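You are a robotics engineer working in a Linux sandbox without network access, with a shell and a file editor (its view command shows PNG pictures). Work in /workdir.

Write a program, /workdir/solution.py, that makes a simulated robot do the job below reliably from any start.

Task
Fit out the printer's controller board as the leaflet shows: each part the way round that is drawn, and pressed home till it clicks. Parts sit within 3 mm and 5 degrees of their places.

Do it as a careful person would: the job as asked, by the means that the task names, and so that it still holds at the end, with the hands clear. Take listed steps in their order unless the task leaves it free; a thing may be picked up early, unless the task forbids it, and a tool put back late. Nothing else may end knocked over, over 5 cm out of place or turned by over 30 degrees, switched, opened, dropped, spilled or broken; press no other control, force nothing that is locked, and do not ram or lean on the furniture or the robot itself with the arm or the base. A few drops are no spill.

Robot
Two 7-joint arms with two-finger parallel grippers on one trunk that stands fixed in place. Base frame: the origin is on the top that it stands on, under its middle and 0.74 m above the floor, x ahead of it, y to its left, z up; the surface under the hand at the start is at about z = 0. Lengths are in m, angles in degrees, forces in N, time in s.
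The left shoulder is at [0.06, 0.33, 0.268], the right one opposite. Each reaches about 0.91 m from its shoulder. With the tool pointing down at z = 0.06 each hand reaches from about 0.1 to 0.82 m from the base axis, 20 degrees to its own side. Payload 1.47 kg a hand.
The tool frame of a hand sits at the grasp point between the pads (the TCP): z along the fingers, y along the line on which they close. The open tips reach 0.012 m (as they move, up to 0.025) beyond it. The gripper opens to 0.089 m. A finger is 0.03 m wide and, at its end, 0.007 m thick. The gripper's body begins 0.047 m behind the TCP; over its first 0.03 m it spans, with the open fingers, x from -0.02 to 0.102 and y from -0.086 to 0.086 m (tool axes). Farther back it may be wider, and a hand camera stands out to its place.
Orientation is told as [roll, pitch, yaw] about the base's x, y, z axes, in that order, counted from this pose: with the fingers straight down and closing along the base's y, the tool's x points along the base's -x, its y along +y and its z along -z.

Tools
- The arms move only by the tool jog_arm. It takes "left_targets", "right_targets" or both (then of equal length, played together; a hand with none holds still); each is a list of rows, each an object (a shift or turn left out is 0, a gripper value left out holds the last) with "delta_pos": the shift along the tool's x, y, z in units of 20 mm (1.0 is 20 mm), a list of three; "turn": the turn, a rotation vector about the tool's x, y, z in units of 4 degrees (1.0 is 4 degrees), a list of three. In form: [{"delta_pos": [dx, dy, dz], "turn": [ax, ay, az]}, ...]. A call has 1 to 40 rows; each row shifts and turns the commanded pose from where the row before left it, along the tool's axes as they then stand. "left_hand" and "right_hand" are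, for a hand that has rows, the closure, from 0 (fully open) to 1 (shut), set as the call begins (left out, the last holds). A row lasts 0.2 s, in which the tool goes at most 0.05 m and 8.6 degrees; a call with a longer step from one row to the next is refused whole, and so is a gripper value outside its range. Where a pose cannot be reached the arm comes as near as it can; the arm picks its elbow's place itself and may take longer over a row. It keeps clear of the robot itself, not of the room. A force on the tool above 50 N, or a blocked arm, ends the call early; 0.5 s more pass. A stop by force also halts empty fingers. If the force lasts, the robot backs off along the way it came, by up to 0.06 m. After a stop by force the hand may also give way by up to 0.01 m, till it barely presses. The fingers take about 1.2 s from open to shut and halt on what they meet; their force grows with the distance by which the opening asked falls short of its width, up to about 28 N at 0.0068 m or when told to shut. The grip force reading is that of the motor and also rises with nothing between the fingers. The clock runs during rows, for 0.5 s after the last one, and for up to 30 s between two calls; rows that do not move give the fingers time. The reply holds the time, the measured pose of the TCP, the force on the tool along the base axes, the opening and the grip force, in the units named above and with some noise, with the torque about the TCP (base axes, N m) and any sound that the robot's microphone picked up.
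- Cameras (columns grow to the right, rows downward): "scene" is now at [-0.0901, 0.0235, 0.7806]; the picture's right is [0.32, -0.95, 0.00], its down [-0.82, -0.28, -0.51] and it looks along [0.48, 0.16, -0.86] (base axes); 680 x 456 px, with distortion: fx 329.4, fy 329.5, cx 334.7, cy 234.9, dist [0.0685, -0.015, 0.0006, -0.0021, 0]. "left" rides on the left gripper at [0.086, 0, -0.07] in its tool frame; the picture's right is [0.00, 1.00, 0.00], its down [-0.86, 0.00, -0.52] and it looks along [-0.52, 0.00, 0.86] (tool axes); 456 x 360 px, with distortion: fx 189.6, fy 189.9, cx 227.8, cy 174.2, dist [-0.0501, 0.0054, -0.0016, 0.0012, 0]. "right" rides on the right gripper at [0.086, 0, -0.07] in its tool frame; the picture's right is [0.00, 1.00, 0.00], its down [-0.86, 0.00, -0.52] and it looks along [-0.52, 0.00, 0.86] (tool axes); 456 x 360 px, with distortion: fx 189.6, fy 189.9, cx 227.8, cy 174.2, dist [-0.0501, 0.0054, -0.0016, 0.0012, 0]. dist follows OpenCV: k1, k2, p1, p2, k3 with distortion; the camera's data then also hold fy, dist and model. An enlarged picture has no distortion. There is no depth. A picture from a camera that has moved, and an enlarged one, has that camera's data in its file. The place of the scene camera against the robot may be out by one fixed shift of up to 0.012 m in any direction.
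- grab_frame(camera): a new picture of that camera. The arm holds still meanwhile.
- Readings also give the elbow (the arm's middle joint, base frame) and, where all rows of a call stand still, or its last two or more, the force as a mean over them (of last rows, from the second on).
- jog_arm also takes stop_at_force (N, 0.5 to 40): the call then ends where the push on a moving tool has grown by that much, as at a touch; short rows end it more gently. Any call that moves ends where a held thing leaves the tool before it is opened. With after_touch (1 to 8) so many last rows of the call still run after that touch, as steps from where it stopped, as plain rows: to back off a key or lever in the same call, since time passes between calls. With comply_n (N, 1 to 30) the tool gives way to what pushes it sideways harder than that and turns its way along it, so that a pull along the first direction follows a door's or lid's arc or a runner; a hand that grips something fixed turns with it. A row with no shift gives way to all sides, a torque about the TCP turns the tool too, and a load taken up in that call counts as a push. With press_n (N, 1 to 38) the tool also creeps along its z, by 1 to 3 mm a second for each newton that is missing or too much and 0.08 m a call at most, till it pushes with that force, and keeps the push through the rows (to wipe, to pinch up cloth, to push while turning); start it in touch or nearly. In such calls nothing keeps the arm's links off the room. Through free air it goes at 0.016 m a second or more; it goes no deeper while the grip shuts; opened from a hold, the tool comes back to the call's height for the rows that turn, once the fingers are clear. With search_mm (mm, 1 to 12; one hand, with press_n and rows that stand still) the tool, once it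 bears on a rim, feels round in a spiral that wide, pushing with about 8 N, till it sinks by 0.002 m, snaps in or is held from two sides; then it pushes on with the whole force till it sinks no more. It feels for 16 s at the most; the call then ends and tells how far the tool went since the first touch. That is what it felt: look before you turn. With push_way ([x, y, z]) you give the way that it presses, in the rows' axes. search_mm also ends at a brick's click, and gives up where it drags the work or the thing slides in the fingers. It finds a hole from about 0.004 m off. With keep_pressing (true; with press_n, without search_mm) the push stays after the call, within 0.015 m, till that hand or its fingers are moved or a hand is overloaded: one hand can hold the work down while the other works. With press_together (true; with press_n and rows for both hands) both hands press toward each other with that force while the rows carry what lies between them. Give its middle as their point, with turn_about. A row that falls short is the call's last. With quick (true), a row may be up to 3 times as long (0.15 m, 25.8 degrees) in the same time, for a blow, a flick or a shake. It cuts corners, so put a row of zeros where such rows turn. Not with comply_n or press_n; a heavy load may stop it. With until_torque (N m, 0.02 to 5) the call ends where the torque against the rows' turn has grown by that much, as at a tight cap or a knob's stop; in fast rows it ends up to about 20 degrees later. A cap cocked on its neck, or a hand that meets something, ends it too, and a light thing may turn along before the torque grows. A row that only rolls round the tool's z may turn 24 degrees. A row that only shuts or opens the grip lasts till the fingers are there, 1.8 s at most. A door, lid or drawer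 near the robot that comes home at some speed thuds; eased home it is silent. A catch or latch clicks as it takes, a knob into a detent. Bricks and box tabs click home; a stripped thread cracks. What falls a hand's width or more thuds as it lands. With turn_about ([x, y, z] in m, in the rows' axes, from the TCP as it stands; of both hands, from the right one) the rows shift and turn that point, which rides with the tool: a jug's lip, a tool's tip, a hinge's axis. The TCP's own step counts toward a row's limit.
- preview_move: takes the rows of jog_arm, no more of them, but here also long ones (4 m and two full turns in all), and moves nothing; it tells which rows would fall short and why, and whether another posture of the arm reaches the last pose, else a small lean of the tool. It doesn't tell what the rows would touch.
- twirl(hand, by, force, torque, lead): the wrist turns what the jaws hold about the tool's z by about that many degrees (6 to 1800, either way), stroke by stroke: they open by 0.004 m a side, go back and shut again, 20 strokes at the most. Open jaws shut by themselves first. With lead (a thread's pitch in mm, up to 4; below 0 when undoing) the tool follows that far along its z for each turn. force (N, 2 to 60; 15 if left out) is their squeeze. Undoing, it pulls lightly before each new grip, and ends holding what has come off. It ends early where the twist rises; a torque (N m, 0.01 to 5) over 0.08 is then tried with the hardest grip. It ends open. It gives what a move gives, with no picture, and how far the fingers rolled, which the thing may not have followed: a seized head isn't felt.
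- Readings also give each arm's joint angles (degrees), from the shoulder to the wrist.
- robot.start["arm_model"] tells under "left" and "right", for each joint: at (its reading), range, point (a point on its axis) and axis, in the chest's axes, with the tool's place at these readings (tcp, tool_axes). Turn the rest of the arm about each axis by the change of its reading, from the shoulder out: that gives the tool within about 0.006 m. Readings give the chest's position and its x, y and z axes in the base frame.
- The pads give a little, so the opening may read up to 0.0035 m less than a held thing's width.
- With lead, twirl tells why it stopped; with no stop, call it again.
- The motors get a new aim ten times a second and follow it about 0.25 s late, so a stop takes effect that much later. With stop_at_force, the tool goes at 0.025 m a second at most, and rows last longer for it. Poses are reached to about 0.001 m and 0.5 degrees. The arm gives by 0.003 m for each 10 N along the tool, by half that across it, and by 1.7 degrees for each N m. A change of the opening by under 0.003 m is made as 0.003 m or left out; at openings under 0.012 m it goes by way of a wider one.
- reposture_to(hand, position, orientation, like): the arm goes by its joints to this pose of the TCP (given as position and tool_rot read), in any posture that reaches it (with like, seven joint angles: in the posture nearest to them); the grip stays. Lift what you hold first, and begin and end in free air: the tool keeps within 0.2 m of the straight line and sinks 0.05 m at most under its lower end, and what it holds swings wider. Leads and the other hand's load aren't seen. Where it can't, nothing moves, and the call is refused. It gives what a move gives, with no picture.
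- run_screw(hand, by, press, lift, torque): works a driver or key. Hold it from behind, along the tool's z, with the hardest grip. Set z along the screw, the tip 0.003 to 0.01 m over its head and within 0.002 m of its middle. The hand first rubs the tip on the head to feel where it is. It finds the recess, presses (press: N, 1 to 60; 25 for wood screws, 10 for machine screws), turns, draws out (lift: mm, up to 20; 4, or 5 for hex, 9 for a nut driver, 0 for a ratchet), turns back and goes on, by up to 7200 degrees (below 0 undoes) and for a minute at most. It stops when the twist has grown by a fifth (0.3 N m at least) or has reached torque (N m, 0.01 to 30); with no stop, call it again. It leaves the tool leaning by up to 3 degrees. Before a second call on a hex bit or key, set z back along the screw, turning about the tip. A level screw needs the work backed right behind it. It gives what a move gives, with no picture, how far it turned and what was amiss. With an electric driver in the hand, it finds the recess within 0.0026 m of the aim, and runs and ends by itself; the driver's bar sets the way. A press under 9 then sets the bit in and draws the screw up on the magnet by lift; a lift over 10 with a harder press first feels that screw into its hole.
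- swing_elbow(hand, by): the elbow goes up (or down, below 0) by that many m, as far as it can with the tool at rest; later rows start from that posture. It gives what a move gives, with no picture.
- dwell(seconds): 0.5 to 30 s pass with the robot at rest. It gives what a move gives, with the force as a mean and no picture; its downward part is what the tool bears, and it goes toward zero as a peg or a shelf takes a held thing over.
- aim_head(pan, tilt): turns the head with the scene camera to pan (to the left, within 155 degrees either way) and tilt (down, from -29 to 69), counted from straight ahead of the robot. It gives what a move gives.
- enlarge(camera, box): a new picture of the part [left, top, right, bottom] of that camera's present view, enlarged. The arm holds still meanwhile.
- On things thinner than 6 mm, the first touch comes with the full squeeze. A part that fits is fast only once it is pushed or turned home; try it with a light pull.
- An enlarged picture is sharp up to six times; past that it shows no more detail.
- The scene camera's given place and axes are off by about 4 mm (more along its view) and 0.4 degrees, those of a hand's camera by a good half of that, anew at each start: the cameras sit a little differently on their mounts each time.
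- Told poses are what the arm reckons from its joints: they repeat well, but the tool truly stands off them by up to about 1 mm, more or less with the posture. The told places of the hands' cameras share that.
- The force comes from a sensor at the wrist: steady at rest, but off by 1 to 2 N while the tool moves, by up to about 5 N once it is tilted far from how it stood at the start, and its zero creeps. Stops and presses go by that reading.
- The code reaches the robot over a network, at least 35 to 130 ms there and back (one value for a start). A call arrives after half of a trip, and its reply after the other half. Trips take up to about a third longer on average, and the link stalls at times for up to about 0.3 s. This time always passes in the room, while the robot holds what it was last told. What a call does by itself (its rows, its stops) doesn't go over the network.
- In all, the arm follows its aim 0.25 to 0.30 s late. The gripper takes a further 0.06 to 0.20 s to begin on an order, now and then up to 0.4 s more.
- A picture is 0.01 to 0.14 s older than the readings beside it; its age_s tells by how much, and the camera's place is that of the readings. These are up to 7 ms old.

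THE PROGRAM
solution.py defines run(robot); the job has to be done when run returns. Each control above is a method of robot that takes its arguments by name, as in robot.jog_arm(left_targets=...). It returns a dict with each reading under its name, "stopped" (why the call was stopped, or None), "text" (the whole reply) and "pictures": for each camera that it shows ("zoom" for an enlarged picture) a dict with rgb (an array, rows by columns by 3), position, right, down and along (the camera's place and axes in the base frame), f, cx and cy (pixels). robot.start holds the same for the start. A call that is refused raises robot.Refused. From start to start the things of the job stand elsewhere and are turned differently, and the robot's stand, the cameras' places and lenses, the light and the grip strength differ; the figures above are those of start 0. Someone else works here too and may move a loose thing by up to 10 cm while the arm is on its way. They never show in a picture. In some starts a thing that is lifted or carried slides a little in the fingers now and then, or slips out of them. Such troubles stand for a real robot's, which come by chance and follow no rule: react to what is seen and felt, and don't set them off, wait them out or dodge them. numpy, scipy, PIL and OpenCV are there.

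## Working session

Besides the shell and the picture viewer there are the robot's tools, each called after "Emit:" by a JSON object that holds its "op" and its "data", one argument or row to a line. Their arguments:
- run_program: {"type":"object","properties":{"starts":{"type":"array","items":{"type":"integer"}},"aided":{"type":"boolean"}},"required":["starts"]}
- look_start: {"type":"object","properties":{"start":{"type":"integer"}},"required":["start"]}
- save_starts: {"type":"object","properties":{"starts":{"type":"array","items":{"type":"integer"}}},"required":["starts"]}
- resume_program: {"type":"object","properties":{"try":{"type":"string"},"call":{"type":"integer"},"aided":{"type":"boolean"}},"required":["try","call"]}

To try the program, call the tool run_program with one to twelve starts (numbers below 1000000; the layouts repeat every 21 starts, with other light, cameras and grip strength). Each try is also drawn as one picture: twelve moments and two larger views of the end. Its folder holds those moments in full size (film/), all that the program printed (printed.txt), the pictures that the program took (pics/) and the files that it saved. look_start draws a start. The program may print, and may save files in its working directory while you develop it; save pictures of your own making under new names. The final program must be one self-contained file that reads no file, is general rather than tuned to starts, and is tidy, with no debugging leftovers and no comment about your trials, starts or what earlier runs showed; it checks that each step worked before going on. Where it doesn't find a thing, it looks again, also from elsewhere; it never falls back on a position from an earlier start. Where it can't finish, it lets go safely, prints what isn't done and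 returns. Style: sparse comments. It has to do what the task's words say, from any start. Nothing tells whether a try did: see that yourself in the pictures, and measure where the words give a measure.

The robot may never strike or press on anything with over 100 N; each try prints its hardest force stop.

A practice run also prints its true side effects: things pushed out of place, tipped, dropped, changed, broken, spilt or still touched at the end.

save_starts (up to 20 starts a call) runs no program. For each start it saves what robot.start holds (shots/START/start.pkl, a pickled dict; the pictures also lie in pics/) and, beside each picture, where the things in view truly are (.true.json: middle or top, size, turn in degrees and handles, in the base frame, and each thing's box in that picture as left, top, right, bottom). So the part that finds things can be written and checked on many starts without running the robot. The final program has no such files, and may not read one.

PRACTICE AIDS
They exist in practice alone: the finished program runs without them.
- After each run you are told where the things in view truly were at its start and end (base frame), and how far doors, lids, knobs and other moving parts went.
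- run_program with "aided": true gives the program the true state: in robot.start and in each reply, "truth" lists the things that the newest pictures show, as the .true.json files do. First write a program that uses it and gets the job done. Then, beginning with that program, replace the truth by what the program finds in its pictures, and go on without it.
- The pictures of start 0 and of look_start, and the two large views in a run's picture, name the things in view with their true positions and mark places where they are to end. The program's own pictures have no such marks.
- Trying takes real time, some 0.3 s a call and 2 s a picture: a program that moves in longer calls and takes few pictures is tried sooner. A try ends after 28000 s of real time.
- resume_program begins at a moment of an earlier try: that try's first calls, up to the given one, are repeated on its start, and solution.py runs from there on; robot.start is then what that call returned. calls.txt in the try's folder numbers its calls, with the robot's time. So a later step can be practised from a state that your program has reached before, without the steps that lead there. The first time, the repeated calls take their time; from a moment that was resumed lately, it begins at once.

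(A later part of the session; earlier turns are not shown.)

View /workdir/tmp/a.jpg

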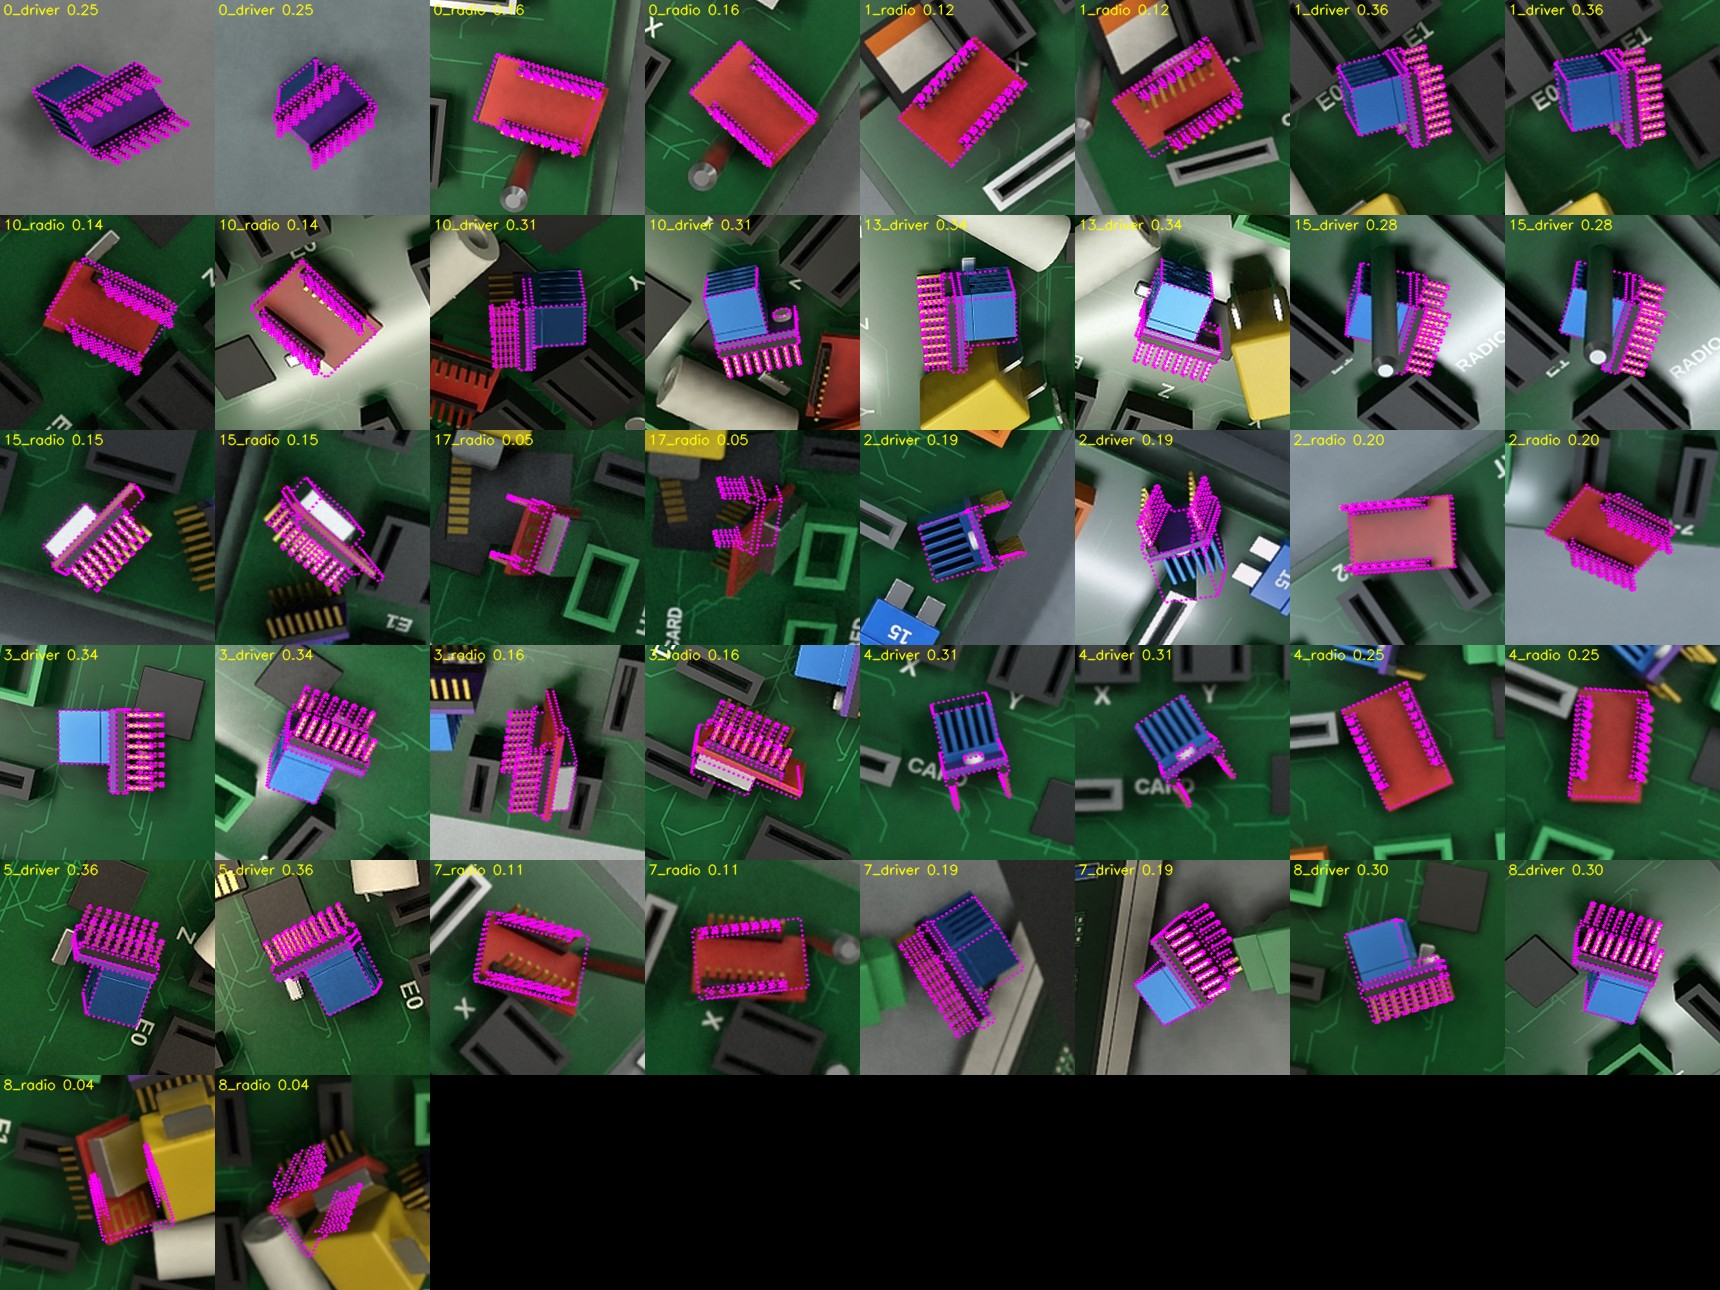

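View /workdir/tmp/b.jpg

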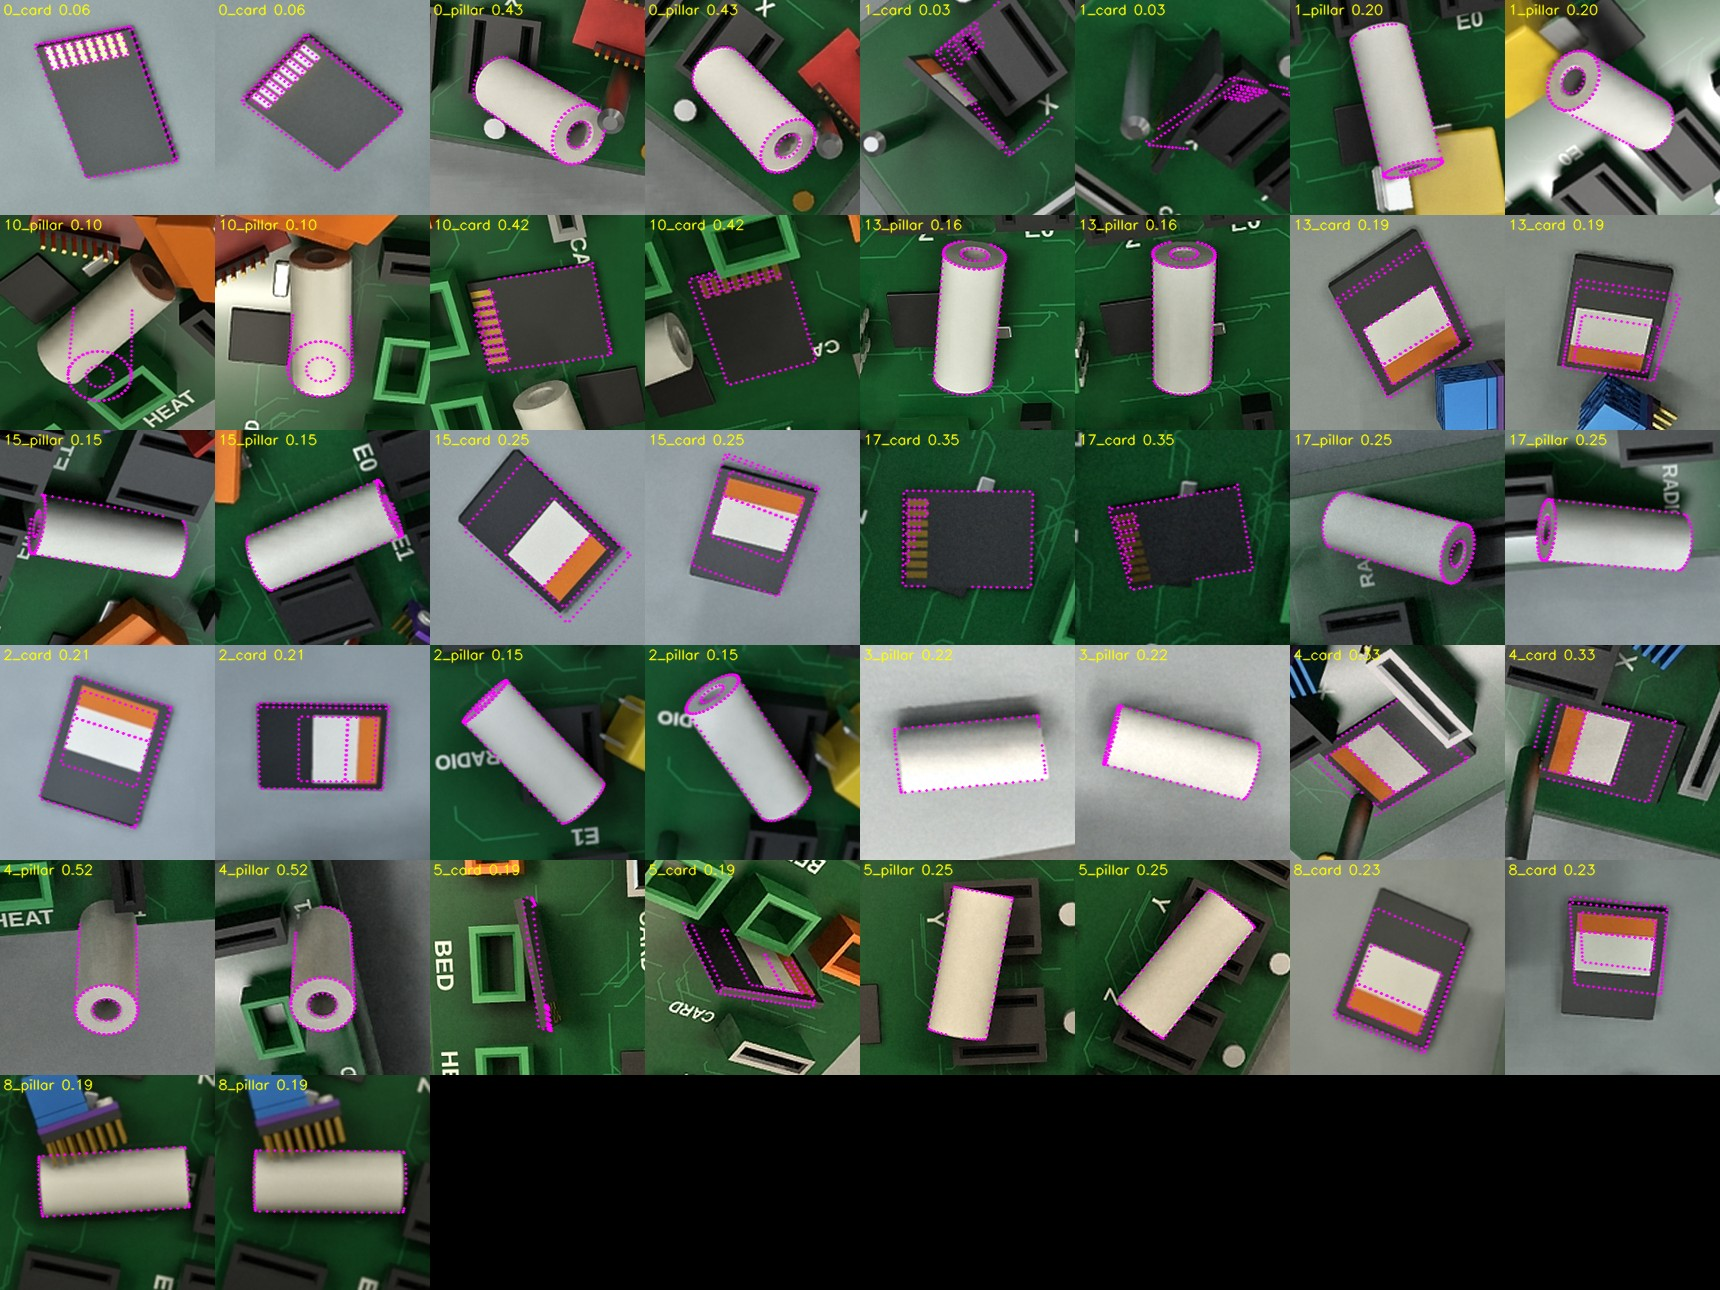

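```bash
cd /workdir && wc -l src/* && cat src/a_head.py src/c_shapes.py src/d_things.py
```

```text
    88 src/a_head.py
    79 src/b_kin.py
   118 src/c_shapes.py
   165 src/d_things.py
   339 src/e_vision.py
   201 src/f_space.py
   320 src/g_rig.py
   122 src/h_find.py
   229 src/i_plan.py
   137 src/j_look.py
   304 src/k_skills.py
    96 src/l_main.py
  2198 total
"""Fits out the printer's controller board as its leaflet shows."""
import collections
import functools
import itertools

import cv2
import numpy as np
from scipy.spatial.transform import Rotation

MM = 0.001
X, Y, Z = np.eye(3)


# ---------------------------------------------------------------- geometry

def rot(axis, deg):
    """Rotation (or a stack of them) about the x, y or z axis, given as 0, 1 or 2."""
    a = np.radians(deg)
    c, s = np.cos(a), np.sin(a)
    i, j = (axis + 1) % 3, (axis + 2) % 3
    R = np.zeros(np.shape(a) + (3, 3))
    R[..., axis, axis] = 1
    R[..., i, i], R[..., j, j], R[..., i, j], R[..., j, i] = c, c, -s, s
    return R


def pose(R=np.eye(3), p=(0, 0, 0)):
    T = np.zeros(np.broadcast_shapes(np.shape(R)[:-2], np.shape(p)[:-1]) + (4, 4))
    T[..., :3, :3], T[..., :3, 3], T[..., 3, 3] = R, p, 1
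    return T


def inv(T):
    Rt = np.swapaxes(T[..., :3, :3], -1, -2)
    return pose(Rt, -(Rt @ T[..., :3, 3:])[..., 0])


def apply(T, pts):
    return np.asarray(pts) @ np.swapaxes(T[..., :3, :3], -1, -2) + (T[..., None, :3, 3] if T.ndim > 2 else T[:3, 3])


def shifted(T, d):
    return pose(T[..., :3, :3], T[..., :3, 3] + d)


def flat(x, y, yaw, z=0.0):
    return pose(rot(2, yaw), np.stack(np.broadcast_arrays(x, y, z), -1))


def norm(v):
    return np.sqrt(np.einsum('...i,...i', v, v))


def unit(v):
    return v / (norm(v)[..., None] + 1e-12)


def angle(Ta, Tb):
    c = ((Ta[..., :3, :3] * Tb[..., :3, :3]).sum((-1, -2)) - 1) / 2
    return np.degrees(np.arccos(np.clip(c, -1, 1)))


def gap(Ta, Tb):
    return norm(Ta[..., :3, 3] - Tb[..., :3, 3])


def heading(T):
    return np.degrees(np.arctan2(T[1, 0], T[0, 0]))


def wrap(deg):
    return (deg + 180) % 360 - 180


def between(Ta, Tb, f):
    turn = Rotation.from_matrix(Ta[:3, :3].T @ Tb[:3, :3]).as_rotvec()
    f = np.asarray(f, float)[:, None]
    return pose(Ta[:3, :3] @ Rotation.from_rotvec(f * turn).as_matrix(), Ta[:3, 3] + f * (Tb[:3, 3] - Ta[:3, 3]))


def grid(*axes):
    return np.stack(np.meshgrid(*axes, indexing='ij'), -1).reshape(-1, len(axes))


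def corners(lo, hi):
    return grid(*np.transpose([lo, hi]))




# ---------------------------------------------------------------- shapes (given in mm)

HUES = {'blue': (210, 28), 'green': (138, 28), 'orange': (23, 13), 'yellow': (50, 14), 'red': (2, 14),
        'purple': (265, 28), 'gold': (42, 16)}
COLOURS = list(HUES) + ['black', 'white', 'metal', 'ivory', 'lacquer']


def span(v):
    return v if isinstance(v, tuple) else (-v / 2, v / 2)


def box(colour, x, y, z, at=(0, 0), bevel=0.0):
    """A box; each extent is a centred size or (low, high). One without thickness is a marking."""
    lo, hi = np.sort([span(x), span(y), span(z)]).T + np.array([*at, 0.0])
    return colour, lo * MM, hi * MM, np.broadcast_to(bevel, 3) * MM


def disc(colour, width, z, at=(0, 0)):
    return box(colour, width, width, z, at)[:3] + (None,)


def spaced(lo, hi, step):
    n = max(1, int(round((hi - lo) / step)))
    return lo + (np.arange(n) + 0.5) * (hi - lo) / n


def box_samples(lo, hi, bevel, step):
    """Edge points (place, direction, the two normals, bevel, smooth) and surface points (place, normal, area)."""
    E, edges, faces = np.eye(3), [], []
    thin = np.flatnonzero(hi == lo)
    for a, b, c in ((0, 1, 2), (1, 2, 0), (2, 0, 1)):
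        for s, t in itertools.product((-1, 1), repeat=2):
            n, m = s * E[b], t * E[c]
            if len(thin):
                facing = E[thin[0]] * np.sign(lo[thin[0]])
                if facing @ (n + m) <= 0:
                    continue
            base, corner = (lo + hi) / 2 + (n + m) * ((hi - lo) / 2 - bevel[a]), max(bevel[b], bevel[c])
            if hi[a] - lo[a] > step / 2:
                for u in spaced(lo[a] + corner, hi[a] - corner, step):
                    edges.append([*np.where(E[a], u, base), *E[a], *(facing if len(thin) else n),
                                  *(facing if len(thin) else m), bevel[a], 0])
        us, vs = (spaced(lo[i], hi[i], max(1.5 * step, (hi - lo)[i] / 14)) for i in (b, c))
        area = (hi - lo)[b] * (hi - lo)[c] / len(us) / len(vs)
        for s, w in ((-1, lo[a]), (1, hi[a])):
            if area and not (len(thin) and s * w < 0):
                faces += [[*(w * E[a] + u * E[b] + v * E[c]), *(s * E[a]), area] for u in us for v in vs]
    return edges, faces


def disc_samples(lo, hi, step):
    r, mid, edges, faces = (hi - lo)[0] / 2, (lo + hi) / 2 * (1, 1, 0), [], []
    n = max(10, int(2 * np.pi * r / step))
    tall, up = hi[2] > lo[2], np.sign(hi[2])
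    heights = spaced(lo[2], hi[2], 1.5 * step)
    for R in rot(2, np.arange(n) * 360 / n):
        out, rim = R[:, 0], mid + r * R[:, 0]
        edges.append([*(rim + hi[2] * Z), *R[:, 1], *(out if tall else up * Z), *(up * Z), 0, 0])
        if tall:
            edges.append([*(rim + lo[2] * Z), *R[:, 1], *out, *-Z, 0, 0])
            edges += [[*(mid + h * Z), *Z, *(rot(2, 180 / n) @ out), *(rot(2, -180 / n) @ out), r, 1] for h in heights]
            faces += [[*(rim + h * Z), *out, 2 * np.pi * r * (hi - lo)[2] / n / len(heights)] for h in heights]
    spots = grid(*[spaced(-r, r, min(1.5 * step, r))] * 2, [0])
    spots = spots[norm(spots) < r]
    for s, h in ((up, hi[2]), (-1, lo[2]))[:1 + tall]:
        faces += [[*(mid + p + h * Z), *(s * Z), np.pi * r * r / len(spots)] for p in spots]
    return edges, faces


class Shape:
    """A thing as boxes and discs, with points along its edges and over its surface."""

    def __init__(self, step, *solids):
        self.step = step * MM
        edges, faces, bounds = [], [], []
        for i, (colour, lo, hi, bevel) in enumerate(solids):
            e, f = disc_samples(lo, hi, self.step) if bevel is None else box_samples(lo, hi, bevel, self.step)
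            edges += [row + [i] for row in e]
            faces += [row + [COLOURS.index(colour), i] for row in f]
            trim = (hi - lo) * (0.07, 0.07, 0) if bevel is None else 0.3 * np.maximum(np.roll(bevel, 1), np.roll(bevel, 2))
            bounds.append((lo + trim, hi - trim + 1e-9))
        self.edges, self.faces, self.bounds = np.array(edges), np.array(faces), np.array(bounds)
        self.lo, self.hi = np.min([s[1] for s in solids], 0), np.max([s[2] for s in solids], 0)
        self.middle, self.radius = (self.lo + self.hi) / 2, norm(self.hi - self.lo) / 2
        self.rough = Shape(self.radius / 14 / MM, *solids) if self.radius > 20 * self.step else self

    def hides(self, pts, eye, own=None):
        """Which points (own axes) lie behind one of the solids, seen from the eye."""
        near, far = np.float32(0), np.float32(1)
        for p, ray, (lo, hi) in zip(np.float32(pts.T)[..., None], np.float32(eye - pts + 1e-12).T[..., None], np.float32(self.bounds.T)):
            a, b = (lo - p) / ray, (hi - p) / ray
            near, far = np.maximum(near, np.minimum(a, b)), np.minimum(far, np.maximum(a, b))
        hit = near <= far
        if own is not None:
            hit[np.arange(len(pts)), own.astype(int)] = False
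        return hit.any(1)

    def outline(self, eye):
        """The edge points that the eye sees, and their directions."""
        e = self.edges
        view = unit(eye - e[:, :3])
        a, b = (e[:, 6:9] * view).sum(1), (e[:, 9:12] * view).sum(1)
        keep = np.where(e[:, 13] > 0, a * b < 0, np.maximum(a, b) > 0.05)
        e, view, rim = e[keep], view[keep], (a * b < 0)[keep]
        out, side = unit(e[:, 6:9] + e[:, 9:12]), unit(np.cross(e[:, 3:6], view))
        pts = e[:, :3] + e[:, 12:13] * np.where(rim[:, None], side * np.sign((side * out).sum(1))[:, None], out)
        keep = ~self.hides(pts + 3e-5 * out, eye, e[:, 14])
        return pts[keep], e[keep, 3:6]

    def surface(self, eye):
        """The surface points that the eye sees, their apparent areas and colours."""
        f = self.faces
        facing = (f[:, 3:6] * unit(eye - f[:, :3])).sum(1)
        f, facing = f[facing > 0.05], facing[facing > 0.05]
        keep = ~self.hides(f[:, :3] + 1e-5 * f[:, 3:6], eye, f[:, 8])
        return f[keep, :3], (f[:, 6] * facing)[keep], f[keep, 7].astype(int)


# ---------------------------------------------------------------- the things of the job

def headers(gauge):
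    pins = [box('gold', 0.9, 0.9, (0, 6.3), (x, (i - 3.5) * 2.54)) for x in (-gauge, gauge) for i in range(8)]
    return pins + [box('black', 2.5, 20.3, (6.3, 8.6), (x, 0)) for x in (-gauge, gauge)]


def driver(*heat_sink):
    return Shape(1.3, *headers(6.35), box('purple', 15.2, 20.4, (8.6, 10.2)), disc('metal', 4.3, (10.2, 11.9), (0, -7)),
                 *[box('blue', x, (-3.1, 9.9), z) for x, z in heat_sink])


def terminal(colour, poles):
    width = 5.08 * poles
    levers = [box('metal', 3, 2.6, (21.4, 22.2), (x, y)) for x in spaced(-width / 2, width / 2, 5.08) for y in (-4.4, 4.4)]
    return [box(colour, width - 1.3, 8, (0, 7.5), bevel=(0.6, 0.6, 0)), box(colour, width + 0.9, 14, (7.5, 21.4), bevel=0.6), *levers]


def socket(colour, at, size, top, mouth, slots=(0,)):
    return [box(colour, *size, (PCB, top), at)] + [box('black', *mouth, (top + 0.02,) * 2, (at[0] + x, at[1])) for x in slots]


def board():
    solids = [box('metal', 210, 122.5, (0, 30.9)), box('metal', 221, 133, (30.9, 33.4), bevel=(0, 0, 6)),
              box('lacquer', 212.4, 126.2, (PCB - 1.6, PCB)), box('black', 15.6, 15.6, (PCB, 43.7), (-4, -5))]
    for x in range(-56, 57, 28):
        solids += socket('black', (x, 35), (19.4, 24.3), 50.5, (2.7, 20.5), (-6.35, 6.35))
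        solids.append(disc('metal', 6.3, (PCB, 48), (x, 55)))
    solids += socket('black', (62, -5), (21.9, 24.3), 50.5, (2.7, 20.5), (-7.6, 7.6))
    solids += socket('metal', (-66, -5), (29.7, 7.9), 54.3, (25.6, 3.5))
    solids += socket('orange', (-76, -43), (35.2, 13.8), 51.1, (29.8, 8.9))
    for x in (-36, -5):
        solids += socket('green', (x, -43), (19.65, 13.8), 51.1, (15.1, 8.9))
    for x in (24, 50):
        solids += socket('black', (x, -43), (8.1, 20.9), 50.5, (2.7, 16.4))
    solids += socket('black', (82, -43), (16.8, 17.7), 50.5, (2.7, 13.9), (-5, 5))
    return solids + [disc('black', 5.7, (PCB, 86.5), (x, 35)) for x in (-88, 88)]


def bridge():
    solids = [box('orange', 198, 46, (0, 7.5), bevel=(0, 0, 7))]
    for side in (-1, 1):
        solids += [box('black', 39.7, 39.7, (7.5, 17.7), (42 * side, 0), (0, 0, 2.6)),
                   disc('yellow', 14, (17.75, 17.75), (42 * side, 0)), disc('black', 37.5, (-0.02, -0.02), (42 * side, 0)),
                   *[disc('black', 6.6, (z, z), (88 * side, 0)) for z in (-0.02, 7.52)]]
    return solids


def leaflet():
    drawings = [(-137, 215, 75, 38), (2, 213, 75, 36), (138, 213, 75, 36), (-140, 124, 75, 36), (-14, 126, 105, 46),
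                (140, 120, 70, 32), (-135, 34, 62, 28), (0, 42, 85, 36), (135, 30, 115, 42)]
    cells = [box('white', 135, 87.5, (2.05, 2.05), (x, y)) for x, y in ((-135.5, 49.5), (135.5, 49.5), (0, 137), (-135.5, 224.5), (135.5, 224.5))]
    return [box('white', 426, (0, 300), (0, 2)), box('orange', 112, 22, (2.1, 2.1), (135, 63)), *cells,
            *[box('green', w, h, (2.1, 2.1), (x, y)) for x, y, w, h in drawings]]


def holder():
    return [box('white', 144, 44, (0, 9.6)), *[box('black', 1.3, 15, (9.62, 9.62), (x, 0)) for x in (-55, -5.5)]]


def resting(shape, up, lean=0.0, lift=0.0):
    """The pose in which that axis of the shape points up and its middle is over the origin."""
    R = {'z': np.eye(3), '-z': rot(0, 180), 'x': rot(1, -90 + lean), '-x': rot(1, 90 - lean),
         'y': rot(0, 90 - lean), '-y': rot(0, -90 + lean)}[up]
    low = min((corners(lo, hi) @ R[2]).min() for lo, hi in shape.bounds)
    return pose(R, -R @ shape.middle * (1, 1, 0) + (lift * MM - low) * Z)


class Kind:
    """A kind of thing. turns: in how many turns about its z it looks alike; ups: the axes that may point up as it lies,
    with a semicolon before the unusual ones. For the parts, in mm: seats: their places on the board, home and rim: the
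    height of their foot when home and when it first touches, beside: a shift from the seat at which the foot lands on
    the rim, tops: how far up the part the finger tips may stay to fit it, waist: how far up a second hand may hold it.
    detail is the shape for close pictures.
    """

    def __init__(self, name, shape, colour, turns, ups, lean=0.0, seats=(), home=0.0, rim=0.0, beside=(0, 0), tops=(),
                 waist=0.0):
        self.name, self.shape, self.detail, self.colour, self.turns = name, shape, shape, colour, turns
        self.usual, self.rests = ([resting(shape, up, lean * ('x' in up)) for up in some.split()]
                                  for some in (ups.split(';')[0], ups.replace(';', '')))
        sides = [resting(shape, up) for up in ('z', 'x', 'y', '-z', '-x', '-y')[:{1: 6, 2: 4}.get(turns, 2)]]
        self.sides = [side for side in sides if apply(side, shape.middle)[2] < 0.03]
        self.seats = [pose(p=np.array([x, y, home]) * MM) for x, y in seats]
        self.count, self.large = max(1, len(seats)), shape.radius > 0.05
        self.travel, self.beside = (rim - home) * MM, np.array([*beside, 0]) * MM
        self.tops, self.waist = np.array(tops) * MM, waist * MM
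        self.alike = flat(0, 0, np.arange(turns) * 360 / turns)

    def rest_like(self, T):
        """The resting pose whose tilt is nearest to that of T."""
        return min((rest @ alike for rest in self.rests for alike in self.alike), key=lambda rest: norm(rest[2, :3] - T[2, :3]))


PCB = 41.4
DECK = PCB * MM
DRIVER = Kind('driver', driver((13.9, (10.2, 23))), 'blue', 1, 'x -x; z y -y -z', -3, [(x, 35) for x in range(-56, 57, 28)],
              44.3, 50.5, (2.8, 0), [13.8], 10.8)
DRIVER.detail = driver((13.9, (10.2, 11.8)), *[((x - 0.55, x + 0.55), (11.8, 23)) for x in np.linspace(-6.4, 6.4, 6)])
RADIO = Kind('radio', Shape(1.3, *headers(7.6), box('red', 17.9, (-16.1, 11.9), (8.6, 10.2)), box('metal', 14.6, (-4.6, 10.3), (10.2, 15.2))),
             'red', 1, 'z; x -x -z -y', 0, [(62, -5)], 44.3, 50.5, (2.8, 0), [8, 11], 9)
CARD = Kind('card', Shape(1.5, box('black', 24, 2.1, (0, 32)), box('white', 19, (-1.07, -1.07), (10, 22)),
                          box('orange', 19, (-1.07, -1.07), (22, 29)),
                          *[box('gold', 1.7, (1.07, 1.07), (0.7, 6), (x, 0)) for x in spaced(-10.2, 10.2, 2.55)]),
            'black', 1, 'y -y', 0, [(-66, -5)], 42, 54.3, (0, -2.9), [19], 15)
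NARROW = Kind('narrow terminal', Shape(1.3, *terminal('green', 3)), 'green', 2, 'y; z x -z', 0, [(-36, -43), (-5, -43)],
              43.1, 51.1, (0, -4.5), [14.5], 12)
WIDE = Kind('wide terminal', Shape(1.5, *terminal('orange', 6)), 'orange', 2, 'y; z x -z', 0, [(-76, -43)],
            43.1, 51.1, (0, -4.5), [14.5], 12)
FUSE = Kind('fuse', Shape(1.1, box('blue', 4, 18.5, (6.4, 16.3)), box('blue', 5.3, 19.1, (16.3, 18.6)),
                          *[box('metal', 0.8, 5.2, (0, 6.4), (0, y)) for y in (-4.6, 4.6)]),
            'blue', 2, 'x; y -z', 4, [(24, -43), (50, -43)], 44.1, 50.5, (-2.7, 0), [14.3, 15.1], 12.1)
RELAY = Kind('relay', Shape(1.5, box('yellow', 15.3, 23, (6.8, 31), bevel=1), *[box('metal', 0.8, 12, (0, 6.8), (x, 0)) for x in (-5, 5)]),
             'yellow', 2, 'x; z y -z', 0, [(82, -43)], 43.7, 50.5, (2.5, 0), [19], 15.5)
PILLAR = Kind('pillar', Shape(1.2, disc('ivory', 15, (0, 36)), disc('white', 15, (36.02, 36.02)), disc('black', 6.5, (36.05, 36.05))),
              'white', 12, 'z; x', 0, [(-88, 35), (88, 35)], 41.7, 88, (0, 5.4), [23], 19)
BRIDGE = Kind('fan bridge', Shape(3.0, *bridge()), 'orange', 2, 'z', 0, [(0, 35)], 77.7, 88, (0, 7), [2.2])
BOARD = Kind('board', Shape(2.5, *board()), 'green', 1, 'z')
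HOLDER = Kind('holder', Shape(3.0, *holder(), box('black', 24, 2.1, (9.6, 36), (46.5, 0))), 'white', 1, 'z')
BARE_HOLDER = Shape(3.0, *holder())
LEAFLET = Kind('leaflet', Shape(16.0, *leaflet()), 'white', 1, 'z')
LEAFLET.usual = LEAFLET.rests = [pose(rot(0, 60), (0, -0.075, 0.002))]
STEPS = [DRIVER, RADIO, CARD, NARROW, WIDE, RELAY, FUSE, PILLAR, BRIDGE]
CARD_SLOT = pose(p=(0.0465, 0, 0.004))


class Thing:
    """One thing at the pose T. It moves with its base, if it has one. A vague one has only been seen from afar."""

    def __init__(self, kind, T, base=None, vague=False):
        self.kind, self.shape = kind, BARE_HOLDER if kind is HOLDER else kind.shape
        self.base, self.vague, self.misses = base, vague, 0
        self.T = T

    @property
    def T(self):
        return self.base.T @ self.own if self.base else self.own

    @T.setter
    def T(self, T):
        self.own = inv(self.base.T) @ T if self.base else T

    def rebase(self, base):
        self.base, self.T = base, self.T

    @property
    def middle(self):
        return apply(self.T, self.shape.middle)


def tip_reach(width):
    """How far the finger tips stand beyond the TCP at this opening."""
    return np.sqrt(0.0549 ** 2 - ((width - 0.0176) / 2) ** 2) - 0.0296


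@functools.lru_cache(64)
def fingers(width):
    tip, half, solids = tip_reach(width) / MM, width / MM / 2, []
    for s in (-1, 1):
        solids += [box('black', 29.1, (s * half, s * (half + 1.83)), (tip - 37.6, tip - 0.6), bevel=(0, 2.8, 0)),
                   box('black', 32.1, (s * (half + 1.83), s * (half + 6.83)), (tip - 38.6, tip), bevel=(0, 3.3, 0)),
                   box('black', 17.4, (s * (half + 6.83), s * (half + 13.5)), (tip - 38.6, tip - 9.4), bevel=(0, 4, 0))]
    return Shape(1.2, *solids)
```

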